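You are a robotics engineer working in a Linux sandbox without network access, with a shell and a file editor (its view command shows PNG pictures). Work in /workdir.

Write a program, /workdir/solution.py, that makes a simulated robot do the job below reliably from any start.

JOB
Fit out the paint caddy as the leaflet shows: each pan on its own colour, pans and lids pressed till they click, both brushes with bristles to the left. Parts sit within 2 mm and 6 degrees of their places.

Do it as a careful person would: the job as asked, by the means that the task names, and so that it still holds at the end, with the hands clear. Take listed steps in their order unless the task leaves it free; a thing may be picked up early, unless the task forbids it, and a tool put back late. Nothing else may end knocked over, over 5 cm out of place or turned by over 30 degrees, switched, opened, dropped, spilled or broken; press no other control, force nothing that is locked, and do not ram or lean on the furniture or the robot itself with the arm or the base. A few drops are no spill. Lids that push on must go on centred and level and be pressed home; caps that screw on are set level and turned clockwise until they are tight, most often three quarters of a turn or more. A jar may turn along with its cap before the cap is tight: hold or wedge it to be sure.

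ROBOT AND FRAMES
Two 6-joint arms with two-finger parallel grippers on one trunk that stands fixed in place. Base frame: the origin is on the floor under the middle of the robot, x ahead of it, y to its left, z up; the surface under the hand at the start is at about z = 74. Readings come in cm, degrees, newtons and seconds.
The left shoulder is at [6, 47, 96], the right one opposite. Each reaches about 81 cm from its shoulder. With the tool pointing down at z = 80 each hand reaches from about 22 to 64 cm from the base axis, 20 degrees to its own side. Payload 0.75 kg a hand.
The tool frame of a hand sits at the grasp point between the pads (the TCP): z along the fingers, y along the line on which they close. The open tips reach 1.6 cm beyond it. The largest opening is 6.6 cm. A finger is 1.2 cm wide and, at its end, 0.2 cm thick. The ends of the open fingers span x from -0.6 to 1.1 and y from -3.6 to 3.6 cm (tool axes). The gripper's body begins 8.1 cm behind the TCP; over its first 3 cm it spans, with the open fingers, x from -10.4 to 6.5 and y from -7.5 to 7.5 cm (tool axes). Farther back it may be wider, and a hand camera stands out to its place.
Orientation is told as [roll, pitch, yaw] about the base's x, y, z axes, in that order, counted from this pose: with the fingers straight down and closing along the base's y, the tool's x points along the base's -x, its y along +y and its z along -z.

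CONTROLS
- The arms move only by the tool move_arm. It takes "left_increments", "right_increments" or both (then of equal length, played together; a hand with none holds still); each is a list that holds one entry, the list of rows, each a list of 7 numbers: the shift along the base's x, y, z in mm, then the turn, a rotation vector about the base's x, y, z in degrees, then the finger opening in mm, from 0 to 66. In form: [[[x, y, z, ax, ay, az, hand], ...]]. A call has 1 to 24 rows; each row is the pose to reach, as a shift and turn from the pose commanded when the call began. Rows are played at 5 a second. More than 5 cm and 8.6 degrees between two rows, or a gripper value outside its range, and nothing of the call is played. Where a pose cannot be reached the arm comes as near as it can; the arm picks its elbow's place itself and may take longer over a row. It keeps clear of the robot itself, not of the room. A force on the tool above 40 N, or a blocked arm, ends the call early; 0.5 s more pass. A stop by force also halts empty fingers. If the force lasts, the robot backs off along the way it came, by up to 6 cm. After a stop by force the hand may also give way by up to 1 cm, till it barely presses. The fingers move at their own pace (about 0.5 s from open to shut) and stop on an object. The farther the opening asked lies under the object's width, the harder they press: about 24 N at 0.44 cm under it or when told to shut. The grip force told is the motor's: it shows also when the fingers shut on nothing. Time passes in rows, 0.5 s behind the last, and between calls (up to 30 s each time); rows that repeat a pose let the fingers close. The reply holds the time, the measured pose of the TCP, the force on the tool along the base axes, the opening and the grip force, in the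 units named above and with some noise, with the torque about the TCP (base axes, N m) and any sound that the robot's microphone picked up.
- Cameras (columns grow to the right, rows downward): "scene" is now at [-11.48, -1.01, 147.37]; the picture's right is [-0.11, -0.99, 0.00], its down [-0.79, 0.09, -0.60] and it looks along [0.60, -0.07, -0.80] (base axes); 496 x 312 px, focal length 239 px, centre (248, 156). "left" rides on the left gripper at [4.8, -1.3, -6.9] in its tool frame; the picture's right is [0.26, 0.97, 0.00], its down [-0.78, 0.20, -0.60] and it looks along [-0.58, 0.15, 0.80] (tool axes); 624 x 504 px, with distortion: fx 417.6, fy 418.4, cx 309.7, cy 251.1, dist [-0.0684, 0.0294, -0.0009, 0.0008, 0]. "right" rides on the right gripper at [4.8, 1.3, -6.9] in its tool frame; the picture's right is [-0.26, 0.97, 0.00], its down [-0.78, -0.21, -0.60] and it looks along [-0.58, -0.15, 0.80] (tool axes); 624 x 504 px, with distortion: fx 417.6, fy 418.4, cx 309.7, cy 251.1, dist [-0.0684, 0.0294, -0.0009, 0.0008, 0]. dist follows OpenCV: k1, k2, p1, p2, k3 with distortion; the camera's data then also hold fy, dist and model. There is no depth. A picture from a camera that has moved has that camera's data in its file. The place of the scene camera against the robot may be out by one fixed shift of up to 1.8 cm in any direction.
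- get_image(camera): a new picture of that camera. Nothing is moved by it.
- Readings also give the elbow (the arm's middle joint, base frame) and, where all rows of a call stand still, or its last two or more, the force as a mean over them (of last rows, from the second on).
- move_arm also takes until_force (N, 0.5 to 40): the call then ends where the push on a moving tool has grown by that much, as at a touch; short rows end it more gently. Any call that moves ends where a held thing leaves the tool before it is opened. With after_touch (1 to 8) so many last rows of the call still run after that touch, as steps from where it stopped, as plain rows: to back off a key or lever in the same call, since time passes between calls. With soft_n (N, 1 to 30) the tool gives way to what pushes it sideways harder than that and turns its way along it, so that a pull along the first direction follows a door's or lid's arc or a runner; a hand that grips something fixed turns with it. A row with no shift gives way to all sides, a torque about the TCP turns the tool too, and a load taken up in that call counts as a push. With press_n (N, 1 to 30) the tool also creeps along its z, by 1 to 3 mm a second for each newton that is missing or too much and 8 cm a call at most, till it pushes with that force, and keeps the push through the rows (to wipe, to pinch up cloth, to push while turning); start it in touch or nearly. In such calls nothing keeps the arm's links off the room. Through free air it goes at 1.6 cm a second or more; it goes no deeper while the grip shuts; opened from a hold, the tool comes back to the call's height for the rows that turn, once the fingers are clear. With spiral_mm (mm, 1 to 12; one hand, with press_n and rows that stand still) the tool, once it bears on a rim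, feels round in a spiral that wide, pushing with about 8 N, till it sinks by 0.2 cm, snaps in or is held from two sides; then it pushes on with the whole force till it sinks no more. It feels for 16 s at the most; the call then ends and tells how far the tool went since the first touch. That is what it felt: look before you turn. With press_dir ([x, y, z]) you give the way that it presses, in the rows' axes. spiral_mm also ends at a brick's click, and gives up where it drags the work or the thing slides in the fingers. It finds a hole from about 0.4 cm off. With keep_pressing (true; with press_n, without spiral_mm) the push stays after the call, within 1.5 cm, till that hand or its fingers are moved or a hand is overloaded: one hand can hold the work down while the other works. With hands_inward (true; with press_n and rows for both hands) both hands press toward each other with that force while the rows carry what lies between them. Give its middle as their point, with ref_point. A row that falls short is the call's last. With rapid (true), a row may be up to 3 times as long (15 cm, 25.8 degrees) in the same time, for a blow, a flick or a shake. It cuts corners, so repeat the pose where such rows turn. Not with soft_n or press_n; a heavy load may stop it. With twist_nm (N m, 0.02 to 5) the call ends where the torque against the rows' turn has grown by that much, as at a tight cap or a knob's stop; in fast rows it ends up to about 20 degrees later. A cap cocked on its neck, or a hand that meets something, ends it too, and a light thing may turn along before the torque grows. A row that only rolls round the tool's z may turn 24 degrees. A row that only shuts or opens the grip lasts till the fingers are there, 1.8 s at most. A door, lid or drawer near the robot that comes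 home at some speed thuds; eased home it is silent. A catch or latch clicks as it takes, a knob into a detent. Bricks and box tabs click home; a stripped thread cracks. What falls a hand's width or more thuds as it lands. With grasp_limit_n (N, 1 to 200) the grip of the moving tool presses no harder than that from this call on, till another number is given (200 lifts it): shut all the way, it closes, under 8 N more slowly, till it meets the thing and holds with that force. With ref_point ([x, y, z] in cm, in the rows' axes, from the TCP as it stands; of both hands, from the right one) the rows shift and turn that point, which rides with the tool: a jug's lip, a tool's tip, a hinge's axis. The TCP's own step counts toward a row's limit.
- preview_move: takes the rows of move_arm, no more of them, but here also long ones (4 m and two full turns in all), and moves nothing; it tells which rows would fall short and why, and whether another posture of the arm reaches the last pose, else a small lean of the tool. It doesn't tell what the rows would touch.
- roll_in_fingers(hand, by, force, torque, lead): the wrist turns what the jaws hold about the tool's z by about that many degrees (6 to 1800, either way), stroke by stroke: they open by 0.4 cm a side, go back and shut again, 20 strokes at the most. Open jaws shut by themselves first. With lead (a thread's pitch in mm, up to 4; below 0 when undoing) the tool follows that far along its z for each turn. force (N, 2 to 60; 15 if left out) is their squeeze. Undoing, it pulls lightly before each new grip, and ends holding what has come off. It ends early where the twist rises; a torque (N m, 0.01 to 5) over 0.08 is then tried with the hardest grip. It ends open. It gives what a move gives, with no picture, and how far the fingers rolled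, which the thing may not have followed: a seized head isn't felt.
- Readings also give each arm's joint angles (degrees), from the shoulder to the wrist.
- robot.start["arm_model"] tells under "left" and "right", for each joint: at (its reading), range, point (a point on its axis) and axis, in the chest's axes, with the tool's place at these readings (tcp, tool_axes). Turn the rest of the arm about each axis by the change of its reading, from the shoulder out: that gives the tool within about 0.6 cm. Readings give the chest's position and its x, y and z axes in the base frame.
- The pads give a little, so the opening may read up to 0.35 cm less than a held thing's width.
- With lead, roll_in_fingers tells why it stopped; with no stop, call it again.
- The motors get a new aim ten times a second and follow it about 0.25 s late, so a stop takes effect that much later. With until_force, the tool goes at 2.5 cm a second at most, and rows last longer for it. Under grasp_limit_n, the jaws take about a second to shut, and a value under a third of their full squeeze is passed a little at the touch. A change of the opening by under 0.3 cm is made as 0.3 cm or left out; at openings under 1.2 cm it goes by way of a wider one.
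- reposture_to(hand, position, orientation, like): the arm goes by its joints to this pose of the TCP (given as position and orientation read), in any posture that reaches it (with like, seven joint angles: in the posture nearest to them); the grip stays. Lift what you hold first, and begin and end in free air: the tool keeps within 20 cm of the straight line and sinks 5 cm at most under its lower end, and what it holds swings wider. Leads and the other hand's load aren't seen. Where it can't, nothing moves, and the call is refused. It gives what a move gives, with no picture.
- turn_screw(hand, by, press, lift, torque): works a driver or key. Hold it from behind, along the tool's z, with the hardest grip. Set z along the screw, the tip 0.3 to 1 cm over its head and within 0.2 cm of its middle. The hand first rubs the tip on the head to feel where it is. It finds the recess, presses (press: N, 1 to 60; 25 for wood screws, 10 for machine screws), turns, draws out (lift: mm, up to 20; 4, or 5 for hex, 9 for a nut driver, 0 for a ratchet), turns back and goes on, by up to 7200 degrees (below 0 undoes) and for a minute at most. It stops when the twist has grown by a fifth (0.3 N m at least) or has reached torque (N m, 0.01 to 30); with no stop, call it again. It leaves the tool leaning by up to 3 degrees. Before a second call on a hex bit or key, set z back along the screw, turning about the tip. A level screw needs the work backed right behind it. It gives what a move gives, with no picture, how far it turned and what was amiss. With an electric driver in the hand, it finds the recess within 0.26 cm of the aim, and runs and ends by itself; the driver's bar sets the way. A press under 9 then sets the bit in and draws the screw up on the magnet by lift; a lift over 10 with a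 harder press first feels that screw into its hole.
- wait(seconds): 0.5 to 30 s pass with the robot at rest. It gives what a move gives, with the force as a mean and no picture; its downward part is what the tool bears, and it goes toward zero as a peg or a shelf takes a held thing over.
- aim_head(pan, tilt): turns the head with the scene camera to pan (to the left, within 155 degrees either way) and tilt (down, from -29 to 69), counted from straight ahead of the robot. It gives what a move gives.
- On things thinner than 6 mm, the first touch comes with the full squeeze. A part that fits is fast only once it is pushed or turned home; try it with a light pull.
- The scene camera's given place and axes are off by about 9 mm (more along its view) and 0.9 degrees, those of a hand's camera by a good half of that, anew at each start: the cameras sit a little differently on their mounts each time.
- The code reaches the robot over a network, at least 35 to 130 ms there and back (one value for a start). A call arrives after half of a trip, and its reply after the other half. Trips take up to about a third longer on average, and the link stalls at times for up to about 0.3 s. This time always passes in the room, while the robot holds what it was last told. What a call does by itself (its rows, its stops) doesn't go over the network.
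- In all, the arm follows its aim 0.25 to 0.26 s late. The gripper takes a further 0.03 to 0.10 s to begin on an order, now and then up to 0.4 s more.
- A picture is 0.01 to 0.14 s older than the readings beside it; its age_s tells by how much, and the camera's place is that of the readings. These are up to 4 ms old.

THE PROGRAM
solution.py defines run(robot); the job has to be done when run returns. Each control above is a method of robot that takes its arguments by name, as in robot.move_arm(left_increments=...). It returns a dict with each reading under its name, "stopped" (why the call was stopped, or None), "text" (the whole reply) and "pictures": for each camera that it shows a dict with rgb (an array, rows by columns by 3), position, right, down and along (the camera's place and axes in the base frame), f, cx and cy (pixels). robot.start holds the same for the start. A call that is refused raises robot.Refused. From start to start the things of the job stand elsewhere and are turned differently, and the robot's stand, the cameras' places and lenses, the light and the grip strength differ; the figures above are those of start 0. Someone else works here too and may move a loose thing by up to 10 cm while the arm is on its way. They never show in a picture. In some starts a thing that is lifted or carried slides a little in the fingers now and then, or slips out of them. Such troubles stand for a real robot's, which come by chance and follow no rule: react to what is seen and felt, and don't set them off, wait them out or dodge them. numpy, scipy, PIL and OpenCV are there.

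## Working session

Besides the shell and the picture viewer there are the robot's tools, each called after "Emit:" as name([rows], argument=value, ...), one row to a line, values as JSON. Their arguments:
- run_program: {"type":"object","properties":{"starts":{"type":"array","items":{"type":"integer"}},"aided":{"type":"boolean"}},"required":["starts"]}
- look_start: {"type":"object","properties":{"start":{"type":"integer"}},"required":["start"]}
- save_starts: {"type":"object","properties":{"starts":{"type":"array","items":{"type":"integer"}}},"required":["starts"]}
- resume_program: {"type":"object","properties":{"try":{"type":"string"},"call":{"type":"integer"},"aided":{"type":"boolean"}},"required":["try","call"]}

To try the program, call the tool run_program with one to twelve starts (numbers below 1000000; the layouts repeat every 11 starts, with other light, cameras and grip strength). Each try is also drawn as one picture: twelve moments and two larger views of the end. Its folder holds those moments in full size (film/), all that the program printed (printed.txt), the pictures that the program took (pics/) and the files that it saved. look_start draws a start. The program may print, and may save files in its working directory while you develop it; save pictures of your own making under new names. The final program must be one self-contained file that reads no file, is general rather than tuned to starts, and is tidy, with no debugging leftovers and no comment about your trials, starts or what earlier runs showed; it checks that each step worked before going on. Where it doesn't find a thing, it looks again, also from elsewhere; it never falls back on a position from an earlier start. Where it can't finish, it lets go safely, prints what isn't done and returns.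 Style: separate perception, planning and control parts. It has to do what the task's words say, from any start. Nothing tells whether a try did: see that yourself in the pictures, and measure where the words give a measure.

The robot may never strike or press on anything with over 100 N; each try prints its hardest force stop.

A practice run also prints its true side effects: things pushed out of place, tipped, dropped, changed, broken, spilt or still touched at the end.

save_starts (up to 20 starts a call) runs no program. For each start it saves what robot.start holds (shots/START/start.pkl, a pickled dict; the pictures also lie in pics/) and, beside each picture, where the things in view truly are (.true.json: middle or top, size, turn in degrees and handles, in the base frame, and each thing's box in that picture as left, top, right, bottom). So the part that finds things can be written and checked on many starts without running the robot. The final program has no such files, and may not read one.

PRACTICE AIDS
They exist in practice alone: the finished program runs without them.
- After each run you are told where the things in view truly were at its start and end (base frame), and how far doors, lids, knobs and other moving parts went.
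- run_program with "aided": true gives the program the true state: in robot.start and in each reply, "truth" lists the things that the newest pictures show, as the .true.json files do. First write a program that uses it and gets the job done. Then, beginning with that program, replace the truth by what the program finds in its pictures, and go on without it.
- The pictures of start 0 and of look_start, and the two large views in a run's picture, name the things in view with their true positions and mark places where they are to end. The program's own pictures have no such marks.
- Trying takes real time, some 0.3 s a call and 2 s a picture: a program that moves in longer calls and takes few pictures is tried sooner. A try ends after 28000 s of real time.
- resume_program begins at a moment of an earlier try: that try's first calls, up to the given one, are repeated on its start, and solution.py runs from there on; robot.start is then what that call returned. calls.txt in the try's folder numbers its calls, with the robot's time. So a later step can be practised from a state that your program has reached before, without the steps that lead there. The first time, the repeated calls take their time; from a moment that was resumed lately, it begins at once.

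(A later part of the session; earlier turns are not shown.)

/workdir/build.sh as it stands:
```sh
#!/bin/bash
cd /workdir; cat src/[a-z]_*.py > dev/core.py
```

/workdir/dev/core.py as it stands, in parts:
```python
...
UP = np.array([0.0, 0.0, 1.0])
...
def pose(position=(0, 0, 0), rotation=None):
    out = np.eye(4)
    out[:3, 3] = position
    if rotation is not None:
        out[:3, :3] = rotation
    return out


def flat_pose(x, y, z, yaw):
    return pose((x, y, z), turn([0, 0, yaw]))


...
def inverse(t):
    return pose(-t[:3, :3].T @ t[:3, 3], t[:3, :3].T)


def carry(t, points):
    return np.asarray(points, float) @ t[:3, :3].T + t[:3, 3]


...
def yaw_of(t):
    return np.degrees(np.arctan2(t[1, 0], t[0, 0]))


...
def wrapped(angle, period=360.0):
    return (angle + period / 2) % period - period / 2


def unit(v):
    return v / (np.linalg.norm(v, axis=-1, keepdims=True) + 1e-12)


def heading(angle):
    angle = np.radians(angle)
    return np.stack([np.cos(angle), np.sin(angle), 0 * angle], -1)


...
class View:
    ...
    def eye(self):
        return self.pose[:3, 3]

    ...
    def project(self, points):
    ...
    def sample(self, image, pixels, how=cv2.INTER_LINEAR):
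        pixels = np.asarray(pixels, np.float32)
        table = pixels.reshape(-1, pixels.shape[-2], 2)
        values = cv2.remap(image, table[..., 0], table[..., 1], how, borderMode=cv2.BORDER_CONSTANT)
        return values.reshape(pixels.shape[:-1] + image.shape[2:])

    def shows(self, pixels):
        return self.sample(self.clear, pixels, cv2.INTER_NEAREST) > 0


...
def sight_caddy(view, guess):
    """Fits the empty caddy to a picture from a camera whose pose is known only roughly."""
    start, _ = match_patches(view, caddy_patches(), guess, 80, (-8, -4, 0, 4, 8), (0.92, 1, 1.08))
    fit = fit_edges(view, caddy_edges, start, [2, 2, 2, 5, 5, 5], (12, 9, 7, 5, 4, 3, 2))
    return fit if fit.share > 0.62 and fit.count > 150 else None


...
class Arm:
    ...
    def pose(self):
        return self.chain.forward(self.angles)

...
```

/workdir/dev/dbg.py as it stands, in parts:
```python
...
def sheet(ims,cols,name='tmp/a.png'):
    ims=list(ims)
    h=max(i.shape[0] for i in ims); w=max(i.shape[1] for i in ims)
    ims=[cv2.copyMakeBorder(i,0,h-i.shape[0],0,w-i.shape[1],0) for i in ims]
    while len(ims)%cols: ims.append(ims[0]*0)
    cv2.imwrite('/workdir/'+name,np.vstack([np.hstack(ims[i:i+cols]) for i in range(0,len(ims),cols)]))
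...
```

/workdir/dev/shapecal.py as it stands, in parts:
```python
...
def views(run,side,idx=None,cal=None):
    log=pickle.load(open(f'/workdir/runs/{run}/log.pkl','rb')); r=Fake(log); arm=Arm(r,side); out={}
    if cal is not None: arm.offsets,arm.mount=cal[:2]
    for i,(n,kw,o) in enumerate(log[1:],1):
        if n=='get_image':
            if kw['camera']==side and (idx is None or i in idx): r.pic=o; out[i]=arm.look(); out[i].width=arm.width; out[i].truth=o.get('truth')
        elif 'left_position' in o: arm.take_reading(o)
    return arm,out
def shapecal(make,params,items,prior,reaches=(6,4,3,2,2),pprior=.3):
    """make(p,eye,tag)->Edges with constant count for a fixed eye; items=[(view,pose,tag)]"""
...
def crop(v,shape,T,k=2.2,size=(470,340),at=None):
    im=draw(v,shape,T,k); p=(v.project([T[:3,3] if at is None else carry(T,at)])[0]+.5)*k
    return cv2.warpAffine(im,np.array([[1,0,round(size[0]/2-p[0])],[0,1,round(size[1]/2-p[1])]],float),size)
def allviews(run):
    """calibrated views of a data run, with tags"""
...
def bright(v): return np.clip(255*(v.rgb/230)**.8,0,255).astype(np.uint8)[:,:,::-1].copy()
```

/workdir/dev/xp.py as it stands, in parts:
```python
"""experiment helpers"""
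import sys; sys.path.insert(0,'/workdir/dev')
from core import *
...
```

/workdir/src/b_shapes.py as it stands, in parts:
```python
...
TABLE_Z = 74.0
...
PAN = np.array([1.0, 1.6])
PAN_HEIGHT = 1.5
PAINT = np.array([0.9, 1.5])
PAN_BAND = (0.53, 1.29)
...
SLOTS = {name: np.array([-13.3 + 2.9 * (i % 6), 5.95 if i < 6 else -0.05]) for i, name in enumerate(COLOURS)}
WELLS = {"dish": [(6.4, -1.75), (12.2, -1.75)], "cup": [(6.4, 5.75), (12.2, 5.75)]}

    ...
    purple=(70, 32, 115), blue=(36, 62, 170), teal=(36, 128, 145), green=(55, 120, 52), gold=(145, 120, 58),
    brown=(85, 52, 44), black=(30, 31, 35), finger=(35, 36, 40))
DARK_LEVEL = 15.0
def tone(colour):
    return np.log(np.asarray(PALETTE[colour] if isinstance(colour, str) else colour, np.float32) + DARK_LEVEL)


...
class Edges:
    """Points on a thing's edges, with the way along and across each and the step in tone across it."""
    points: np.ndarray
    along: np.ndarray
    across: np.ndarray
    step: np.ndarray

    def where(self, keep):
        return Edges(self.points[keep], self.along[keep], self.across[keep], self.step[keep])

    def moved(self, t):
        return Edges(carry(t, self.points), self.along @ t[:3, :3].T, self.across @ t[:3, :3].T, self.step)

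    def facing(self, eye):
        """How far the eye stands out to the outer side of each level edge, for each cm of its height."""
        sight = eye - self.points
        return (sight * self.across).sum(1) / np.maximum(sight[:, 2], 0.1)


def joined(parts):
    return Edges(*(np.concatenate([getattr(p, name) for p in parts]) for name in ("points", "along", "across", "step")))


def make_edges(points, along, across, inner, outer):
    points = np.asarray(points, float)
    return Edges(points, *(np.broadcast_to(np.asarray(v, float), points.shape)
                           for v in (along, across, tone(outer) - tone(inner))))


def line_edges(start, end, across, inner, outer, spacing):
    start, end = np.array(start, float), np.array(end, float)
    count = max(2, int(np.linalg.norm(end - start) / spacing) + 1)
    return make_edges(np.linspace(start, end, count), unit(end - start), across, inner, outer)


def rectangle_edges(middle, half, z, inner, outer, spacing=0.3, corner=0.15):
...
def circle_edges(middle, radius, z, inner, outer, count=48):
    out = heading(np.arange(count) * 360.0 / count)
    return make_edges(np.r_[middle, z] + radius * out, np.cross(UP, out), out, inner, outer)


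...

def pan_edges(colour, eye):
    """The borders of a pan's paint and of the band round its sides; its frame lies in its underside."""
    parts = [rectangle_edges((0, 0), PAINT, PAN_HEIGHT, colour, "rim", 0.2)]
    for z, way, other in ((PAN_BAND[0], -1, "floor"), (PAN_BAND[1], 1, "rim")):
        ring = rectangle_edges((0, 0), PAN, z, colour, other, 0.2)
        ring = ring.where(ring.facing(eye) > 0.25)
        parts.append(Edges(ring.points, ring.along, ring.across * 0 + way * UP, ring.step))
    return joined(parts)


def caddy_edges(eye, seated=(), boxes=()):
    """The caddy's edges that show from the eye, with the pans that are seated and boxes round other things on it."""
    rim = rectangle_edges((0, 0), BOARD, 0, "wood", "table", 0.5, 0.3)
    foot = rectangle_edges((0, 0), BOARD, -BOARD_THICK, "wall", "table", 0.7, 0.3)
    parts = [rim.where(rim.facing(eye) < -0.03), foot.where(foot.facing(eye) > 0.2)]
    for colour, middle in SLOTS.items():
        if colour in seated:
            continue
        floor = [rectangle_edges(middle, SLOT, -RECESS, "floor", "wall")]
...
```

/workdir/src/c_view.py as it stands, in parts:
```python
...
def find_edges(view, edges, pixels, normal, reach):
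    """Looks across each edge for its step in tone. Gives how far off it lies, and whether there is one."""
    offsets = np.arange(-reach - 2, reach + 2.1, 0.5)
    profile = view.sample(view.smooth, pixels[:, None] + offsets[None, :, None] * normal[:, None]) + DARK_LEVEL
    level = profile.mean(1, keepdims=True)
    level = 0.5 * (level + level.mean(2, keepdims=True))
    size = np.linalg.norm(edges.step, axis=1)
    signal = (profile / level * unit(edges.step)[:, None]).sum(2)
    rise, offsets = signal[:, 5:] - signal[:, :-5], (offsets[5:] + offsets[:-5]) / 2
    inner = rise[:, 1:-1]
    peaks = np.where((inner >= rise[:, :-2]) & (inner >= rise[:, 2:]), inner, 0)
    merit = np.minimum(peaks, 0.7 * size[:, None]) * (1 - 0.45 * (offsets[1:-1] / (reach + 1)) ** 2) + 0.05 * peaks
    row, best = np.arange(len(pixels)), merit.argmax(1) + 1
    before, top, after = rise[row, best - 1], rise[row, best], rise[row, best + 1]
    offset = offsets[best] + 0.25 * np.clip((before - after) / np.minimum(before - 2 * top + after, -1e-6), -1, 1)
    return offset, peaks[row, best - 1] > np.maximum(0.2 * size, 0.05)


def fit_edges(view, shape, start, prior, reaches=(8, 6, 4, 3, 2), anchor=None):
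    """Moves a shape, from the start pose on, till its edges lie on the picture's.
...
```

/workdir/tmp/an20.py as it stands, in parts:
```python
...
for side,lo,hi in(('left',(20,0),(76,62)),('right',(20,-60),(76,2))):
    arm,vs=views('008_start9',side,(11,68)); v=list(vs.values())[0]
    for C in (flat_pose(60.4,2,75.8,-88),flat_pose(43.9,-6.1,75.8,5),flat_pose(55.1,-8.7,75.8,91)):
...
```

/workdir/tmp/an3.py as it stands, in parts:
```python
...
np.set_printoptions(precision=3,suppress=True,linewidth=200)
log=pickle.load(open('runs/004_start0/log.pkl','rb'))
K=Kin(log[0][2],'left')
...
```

View /workdir/tmp/a.png

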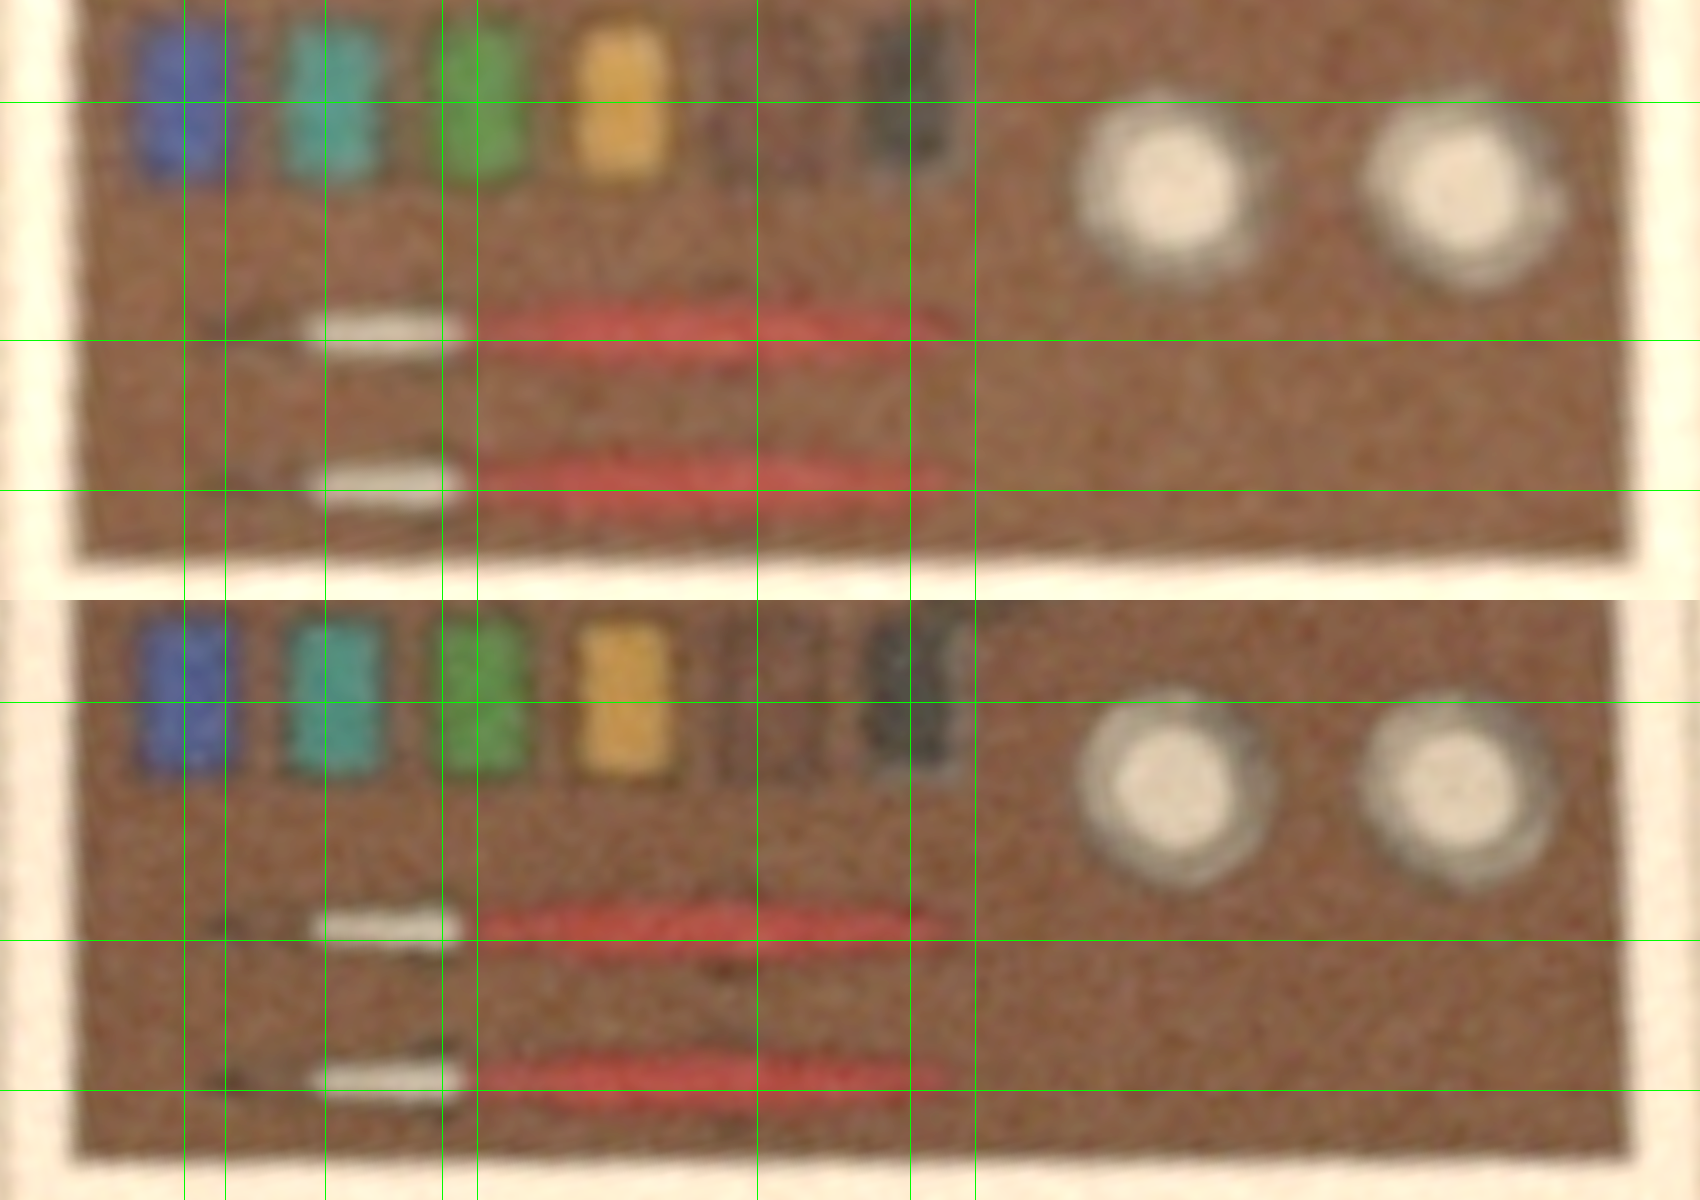

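```bash
cd /workdir; cat > tmp/an21.py <<'E'
import sys; sys.path.insert(0,'/workdir/dev')
from shapecal import *
out=[]
for run,side,C in (('008_start9','right',flat_pose(43.9,-6.1,75.8,5)),('008_start9','left',flat_pose(43.9,-6.1,75.8,5)),('004_start0','right',flat_pose(47.9,-3.4,75.8,-95)),('004_start0','left',flat_pose(47.9,-3.4,75.8,-95))):
    arm,vs=views(run,side)
    for i,v in vs.items():
        P=carry(C,[(-8.3,-6,1),(-2.3,-6,1)]); 
        if not v.shows(v.project(P)).any() or np.linalg.norm(P-v.eye,axis=1).min()>19: continue
        f=sight_caddy(v,C)
        if f: v.pose=inverse(f.pose)@v.pose; out.append(v); print(run,i,f.share,v.eye)
pickle.dump(out,open('tmp/clipviews.pkl','wb'))
ims=[]
for v in out[:12]:
    xs,ys=np.meshgrid(np.arange(-10,0,1/62),np.arange(-3,-9.3,-1/62))
    im=v.sample(bright(v),v.project(np.stack([xs,ys,0*xs+1.35],-1)),cv2.INTER_CUBIC)
    for x in (-8.4,-2.4): cv2.line(im,(int((x+10)*62),0),(int((x+10)*62),600),(0,255,0))
    for y in (-4.65,-7.65): cv2.line(im,(0,int((-3-y)*62)),(1700,int((-3-y)*62)),(0,255,0))
    cv2.putText(im,str(v.eye.round(0)),(200,20),0,.6,(255,255,255)); ims.append(im)
sheet(ims,3)
E
python3 tmp/an21.py
```

```text
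008_start9 87 0.8884758364312267 [  0.05 -13.42  11.76]
008_start9 93 0.9007352941176471 [-12.37  -5.5   12.42]
008_start9 97 0.9641943734015346 [-18.03   1.19  10.89]
008_start9 101 0.905982905982906 [ -8.85 -18.87  10.55]
008_start9 114 0.9705215419501134 [-6.35 -9.25 16.51]
008_start9 28 0.9559032716927454 [-12.61   4.43  13.9 ]
008_start9 36 0.9549795361527967 [-16.57   1.29  13.89]
004_start0 118 0.9700598802395209 [ 0.83 -5.8  16.12]
004_start0 120 0.9323144104803494 [ 0.43  0.05 16.87]
004_start0 94 0.9080962800875274 [-7.54 -3.93 20.43]
004_start0 98 0.9020408163265307 [-0.47 -3.62 17.97]
004_start0 102 0.8604651162790697 [-11.8   -2.37  15.55]
004_start0 104 0.9714285714285714 [-7.63 -6.27 15.75]
```

View /workdir/tmp/a.png

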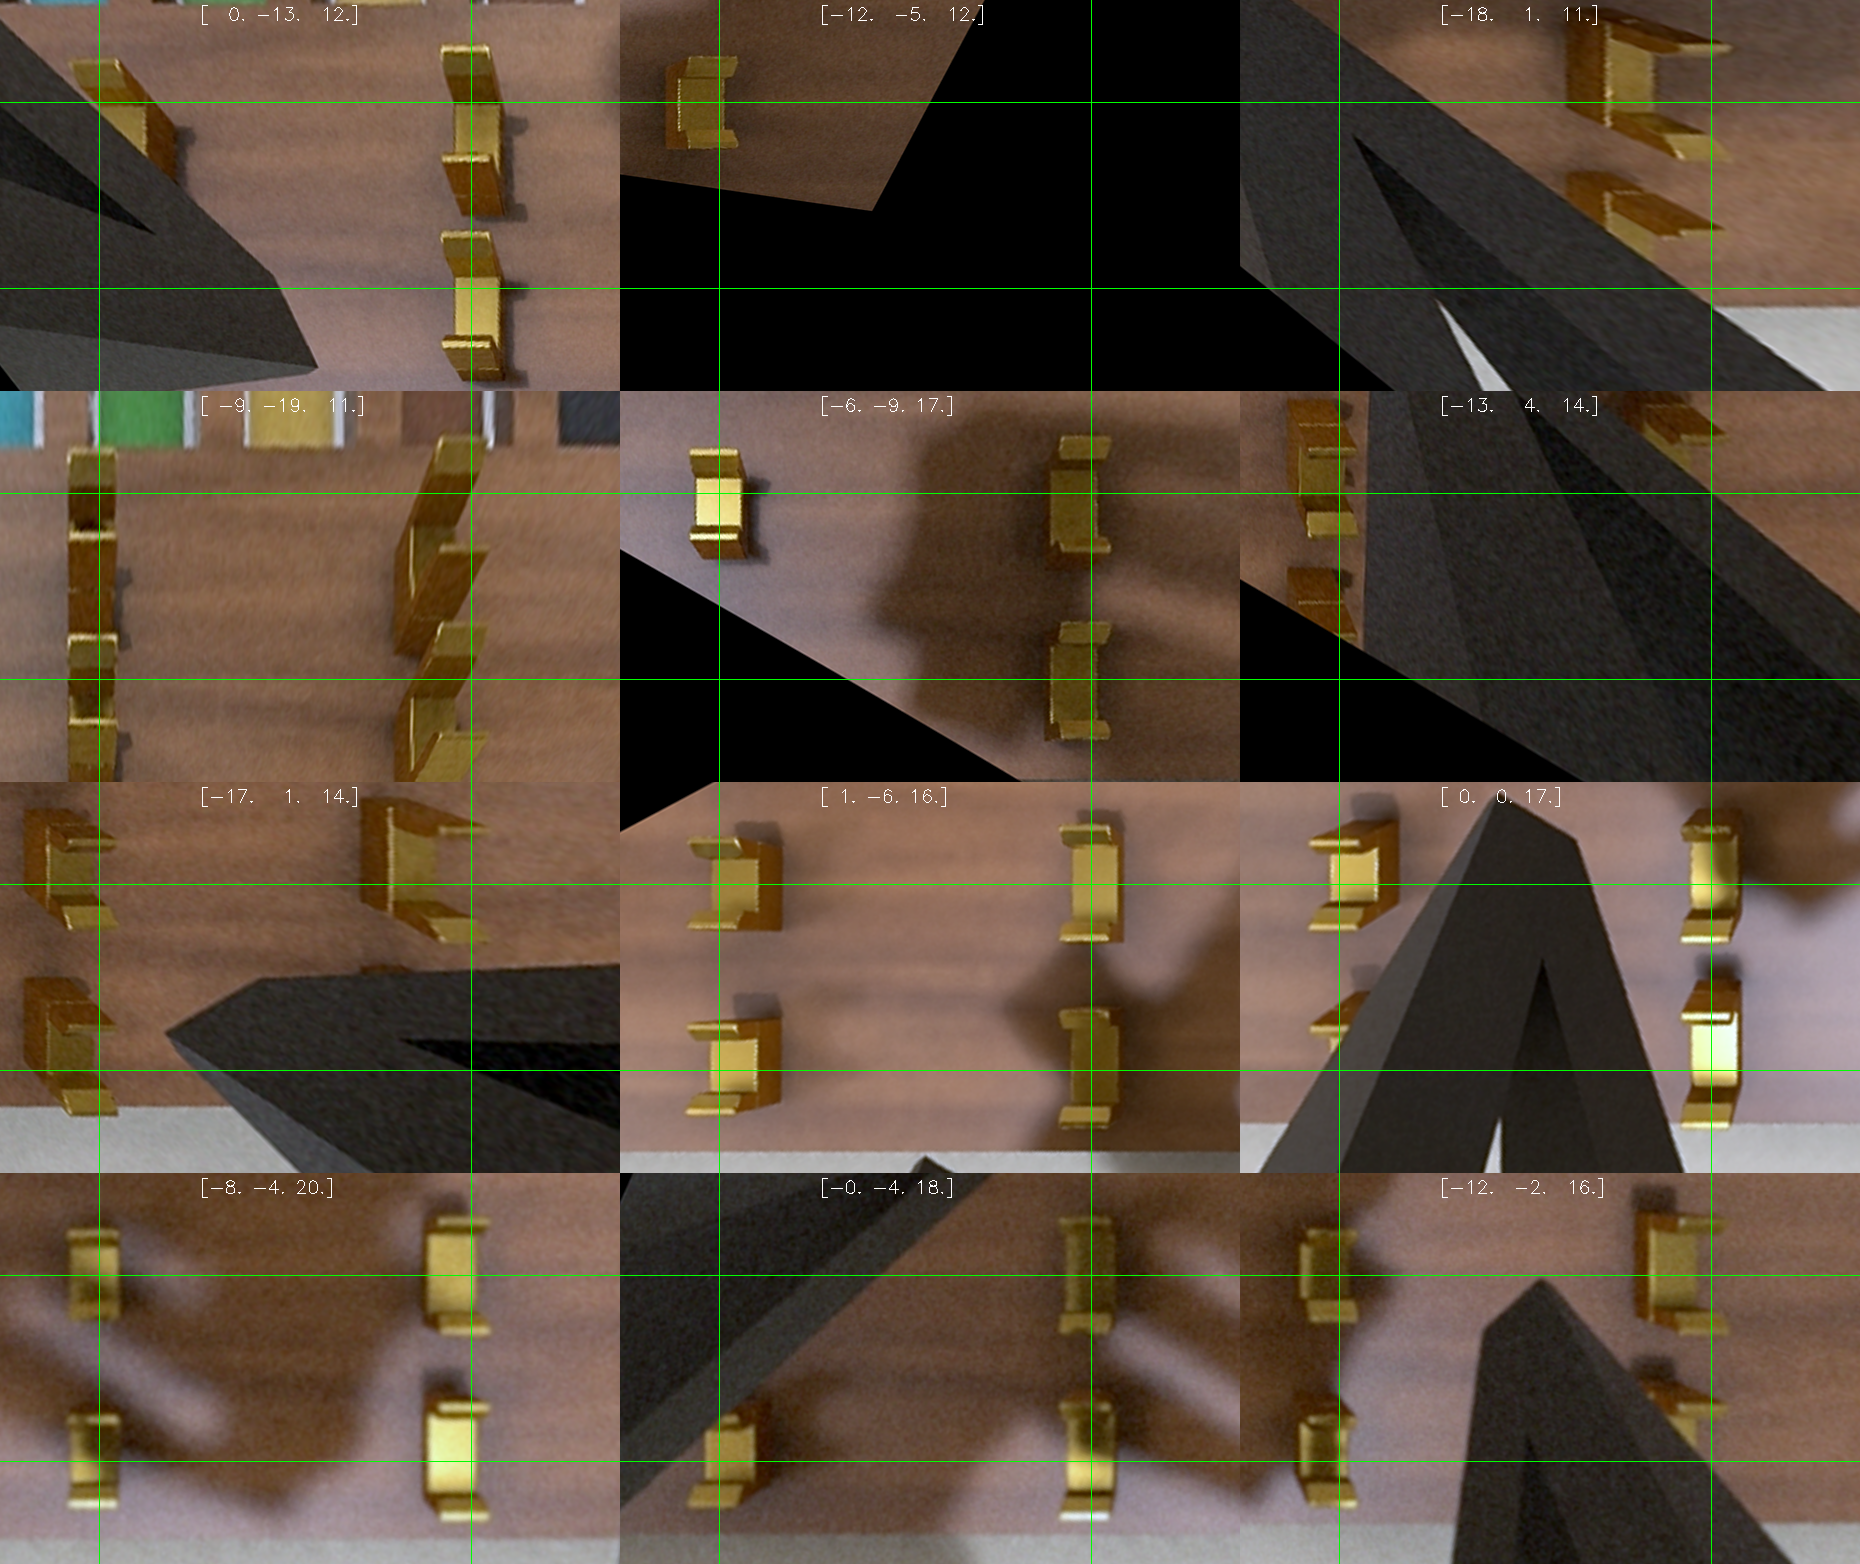

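```bash
cd /workdir; python3 - <<'E'
s=open('src/c_view.py').read()
old=s[s.index("    size = np.linalg.norm(edges.step, axis=1)"):s.index("    inner = rise[:, 1:-1]")]
s=s.replace(old,'''    steps, offsets = (profile[:, 5:] - profile[:, :-5]) / level, (offsets[5:] + offsets[:-5]) / 2
    rise, size = edges.response(steps)
''')
s=s.replace("np.maximum(0.2 * size, 0.05)","np.maximum(0.2 * size, 0.04)")
open('src/c_view.py','w').write(s)
s=open('src/b_shapes.py').read()
s=s.replace('''    def facing(self, eye):''','''    def response(self, steps):
        """How strongly steps in tone, a row of them for each point, show its edge; and how strongly they should."""
        size = np.linalg.norm(self.step, axis=1)
        return (np.where(size[:, None] > 0, np.einsum("ijk,ik->ij", steps, unit(self.step)), np.linalg.norm(steps, axis=2)),
                np.where(size > 0, size, 0.35))

    def facing(self, eye):''')
s=s.replace('''"""Points on a thing's edges, with the way along and across each and the step in tone across it."""''','''"""Points on a thing's edges, with the way along and across each and the step in tone across it (0: any step)."""''')
s=s.replace('''    return Edges(points, *(np.broadcast_to(np.asarray(v, float), points.shape)
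                           for v in (along, across, tone(outer) - tone(inner))))''','''    step = 0 if outer is None else tone(outer) - tone(inner)
    return Edges(points, *(np.broadcast_to(np.asarray(v, float), points.shape) for v in (along, across, step)))''')
a=s.index('def pan_edges'); b=s.index('def caddy_edges')
s=s[:a]+'''def pan_edges(colour, eye, ground):
    """The borders of a pan's paint, of its top and of the band round its sides."""
    top = rectangle_edges((0, 0), PAN, PAN_HEIGHT, "rim", ground, 0.2)
    parts = [top.where(top.facing(eye) < 0)]
    if colour == "white":
        brink = rectangle_edges((0, 0), PAN, PAN_HEIGHT, "rim", "side", 0.2)
        foot = rectangle_edges((0, 0), PAN, 0, "side", None if ground is None else "shade", 0.2)
        return joined(parts + [brink.where(brink.facing(eye) > 0.1), foot.where(foot.facing(eye) > 0.1)])
    parts = [rectangle_edges((0, 0), PAINT, PAN_HEIGHT, colour, "rim", 0.2, 0.2)]
    for z, way in zip(PAN_BAND, (-1, 1)):
        ring = rectangle_edges((0, 0), PAN, z, colour, "rim", 0.25)
        ring = ring.where(ring.facing(eye) > 0.25)
        parts.append(Edges(ring.points, ring.along, ring.across * 0 + way * UP, ring.step))
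    return joined(parts)


def round_edges(kind, eye, ground):
    """The outline of a cup, dish or lid, and the borders of an open rim."""
    radius, height, bore = ROUND[kind]
    ground = None if kind == "cup" else ground
    top = circle_edges((0, 0), radius, height, kind, ground)
    foot = circle_edges((0, 0), radius, 0, kind, ground if kind == "lid" else None)
    parts = [top.where(top.facing(eye) < 0), foot.where(foot.facing(eye) > 0.05)]
    if np.hypot(*eye[:2]) > radius + 0.25 * eye[2]:
        for way in (-1, 1):
            out = heading(np.degrees(np.arctan2(eye[1], eye[0]) + way * np.arccos(radius / np.hypot(*eye[:2]))))
            parts.append(line_edges(radius * out + 0.2 * UP, radius * out + (height - 0.2) * UP, out,
                                    kind, ground if kind == "lid" else None, 0.4))
    if bore:
        shade = "side" if kind == "dish" else None
        brink, mouth = circle_edges((0, 0), radius, height, kind, shade), circle_edges((0, 0), bore, height, kind, shade)
        parts += [brink.where(brink.facing(eye) > 0.05), Edges(mouth.points, mouth.along, -mouth.across, mouth.step)]
    return joined(parts)


def brush_edges(eye, ground):
    """The outline of a brush's handle and the ends of its ferrule; the bristles point along x."""
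    xs = np.r_[np.arange(-7.0, 0.4, 0.25), np.arange(1.0, 2.3, 0.25)]
    radii = np.interp(xs, *HANDLE)
    toward = unit(eye * [0, 1, 1])
    side = np.cross(toward, (1, 0, 0))
    sine = radii / np.linalg.norm(eye[1:])
    parts = [make_edges(np.outer(xs, (1, 0, 0)) + radii[:, None] * (np.outer(sine, toward) + way * side),
                        (1, 0, 0), way * side, "brush", "table" if ground else None) for way in (-1, 1)]
    angles = np.radians(np.linspace(-50, 50, 7))[:, None]
    out, around = np.cos(angles) * toward + np.sin(angles) * side, np.cos(angles) * side - np.sin(angles) * toward
    parts += [make_edges((FERRULE[0], 0, 0) + 0.4 * out, around, (1, 0, 0), "brush", "steel"),
              make_edges((FERRULE[1], 0, 0) + 0.4 * out, around, (1, 0, 0), "steel", "bristle")]
    return joined(parts)


def part_shape(kind, ground="table"):
    """The function that gives a part's edges as seen from an eye. Its frame lies in its underside, a brush's in its middle."""
    if kind == "brush":
        return lambda eye: brush_edges(eye, ground)
    return lambda eye: (round_edges if kind in ROUND else pan_edges)(kind, eye, ground)


'''+s[b:]
s=s.replace('''WELLS = {''','''ROUND = {"dish": (2.0, 1.8, 1.68), "cup": (2.0, 3.6, 1.72), "lid": (2.35, 1.15, 0)}     # radius, height, bore
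HANDLE = ([-7.2, -3.3, 0.6, 0.65, 2.45], [0.38, 0.6, 0.6, 0.4, 0.4])                    # places and radii
FERRULE = (2.45, 5.5)
RACK_Z = TABLE_Z + 2.0
CLIPS = [(-5.45, -4.65), (-5.45, -7.65)]
WELLS = {''')
s=s.replace("finger=(35, 36, 40))","""side=(140, 142, 152), shade=(150, 140, 125),
    dish=(200, 203, 220), cup=(110, 112, 120), lid=(42, 90, 165), brush=(145, 30, 36), steel=(150, 150, 155),
    bristle=(115, 70, 45))""")
open('src/b_shapes.py','w').write(s)
E
./build.sh; cat > tmp/an22.py <<'E'
import sys; sys.path.insert(0,'/workdir/dev')
from shapecal import *
data={r:allviews(r) for r in ('017_start12','017_start14')}; ims=[]
for kind in ('dish','cup','lid','brush'):
    items=[]
    for r,(vs,C,known) in data.items():
        for v in vs:
            if v.tag=='close '+kind:
                t=min([t for t in known if kind in t['name'] and (kind!='cup' or 'lid' not in t['name'])],key=lambda t:np.linalg.norm(t['centre']-v.tool[:3,3]))
                T=flat_pose(*t['centre'][:2],76 if kind=='brush' else 74,t['yaw']-90)
                if kind=='brush': T=flat_pose(*T[:3,3],90+wrapped(t['yaw'],180))
                f=fit_edges(v,part_shape(kind),T,[1,1,.05,.3,.3,3],(20,14,10,6,4,3)); items.append((v,flat_pose(*f.pose[:2,3],T[2,3],yaw_of(f.pose)),kind)); print(kind,f.share,f.pose[:3,3]-T[:3,3])
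    def make(p,eye,k):
        if k=='brush':
            core.HANDLE=([-7.2,p['x1'],.6,.65,2.45],[p['r0'],p['r1'],p['r1'],p['r2'],p['r2']]); core.FERRULE=(2.45,p['f1'])
        else: core.ROUND[k]=(p['r'],p['h'],p['b'] if k!='lid' else 0)
        return part_shape(k)(eye)
    p=dict(x1=-3.3,r0=.38,r1=.6,r2=.4,f1=5.5) if kind=='brush' else dict(zip('rhb',ROUND[kind]))
    p,Ts=shapecal(make,p,items,[1,1,.03,.2,.2,5],pprior=.2,reaches=(4,2,2))
    ims+=[crop(v,lambda e:make(p,e,kind),T,at=(0,0,1),k=1.5 if kind=='brush' else 2.2) for (v,_,c),T in zip(items,Ts)]
sheet(ims,4)
E
python3 tmp/an22.py
```

```text
dish 0.743801652892562 [-0.18 -0.03 -0.01]
dish 0.768595041322314 [-0.1   0.12  0.  ]
dish 0.8064516129032258 [ 0.6  -0.03 -0.01]
dish 0.8360655737704918 [ 0.6   0.08 -0.02]
4 {'r': 2.017, 'h': 1.637, 'b': 1.722} med 0.15
2 {'r': 2.013, 'h': 1.657, 'b': 1.722} med 0.13
2 {'r': 2.008, 'h': 1.653, 'b': 1.717} med 0.12
cup 0.8992248062015504 [-0.23  0.13 -0.04]
cup 0.8604651162790697 [-0.12  0.19 -0.05]
cup 0.8636363636363636 [ 0.58 -0.02 -0.03]
cup 0.8992248062015504 [ 0.62  0.07 -0.04]
4 {'r': 1.979, 'h': 3.6, 'b': 1.7} med 0.21
2 {'r': 1.979, 'h': 3.6, 'b': 1.702} med 0.19
2 {'r': 1.978, 'h': 3.6, 'b': 1.7} med 0.19
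lid 1.0 [-0.1   0.1  -0.04]
lid 0.5294117647058824 [-0.08  0.09 -0.03]
4 {'r': 2.31, 'h': 1.068, 'b': -0.0} med 0.09
2 {'r': 2.308, 'h': 1.076, 'b': -0.0} med 0.1
2 {'r': 2.309, 'h': 1.075, 'b': -0.0} med 0.1
brush 0.6395348837209303 [ 0.02 -0.13  0.  ]
brush 0.5584415584415584 [ 0.12  0.03 -0.02]
brush 0.5058823529411764 [ 0.51 -0.35 -0.01]
brush 0.1744186046511628 [-0.31  0.16 -0.  ]
4 {'x1': -3.268, 'r0': 0.355, 'r1': 0.533, 'r2': 0.382, 'f1': 5.484} med 0.24
2 {'x1': -3.312, 'r0': 0.354, 'r1': 0.533, 'r2': 0.377, 'f1': 5.484} med 0.2
2 {'x1': -3.308, 'r0': 0.354, 'r1': 0.533, 'r2': 0.376, 'f1': 5.484} med 0.19
```

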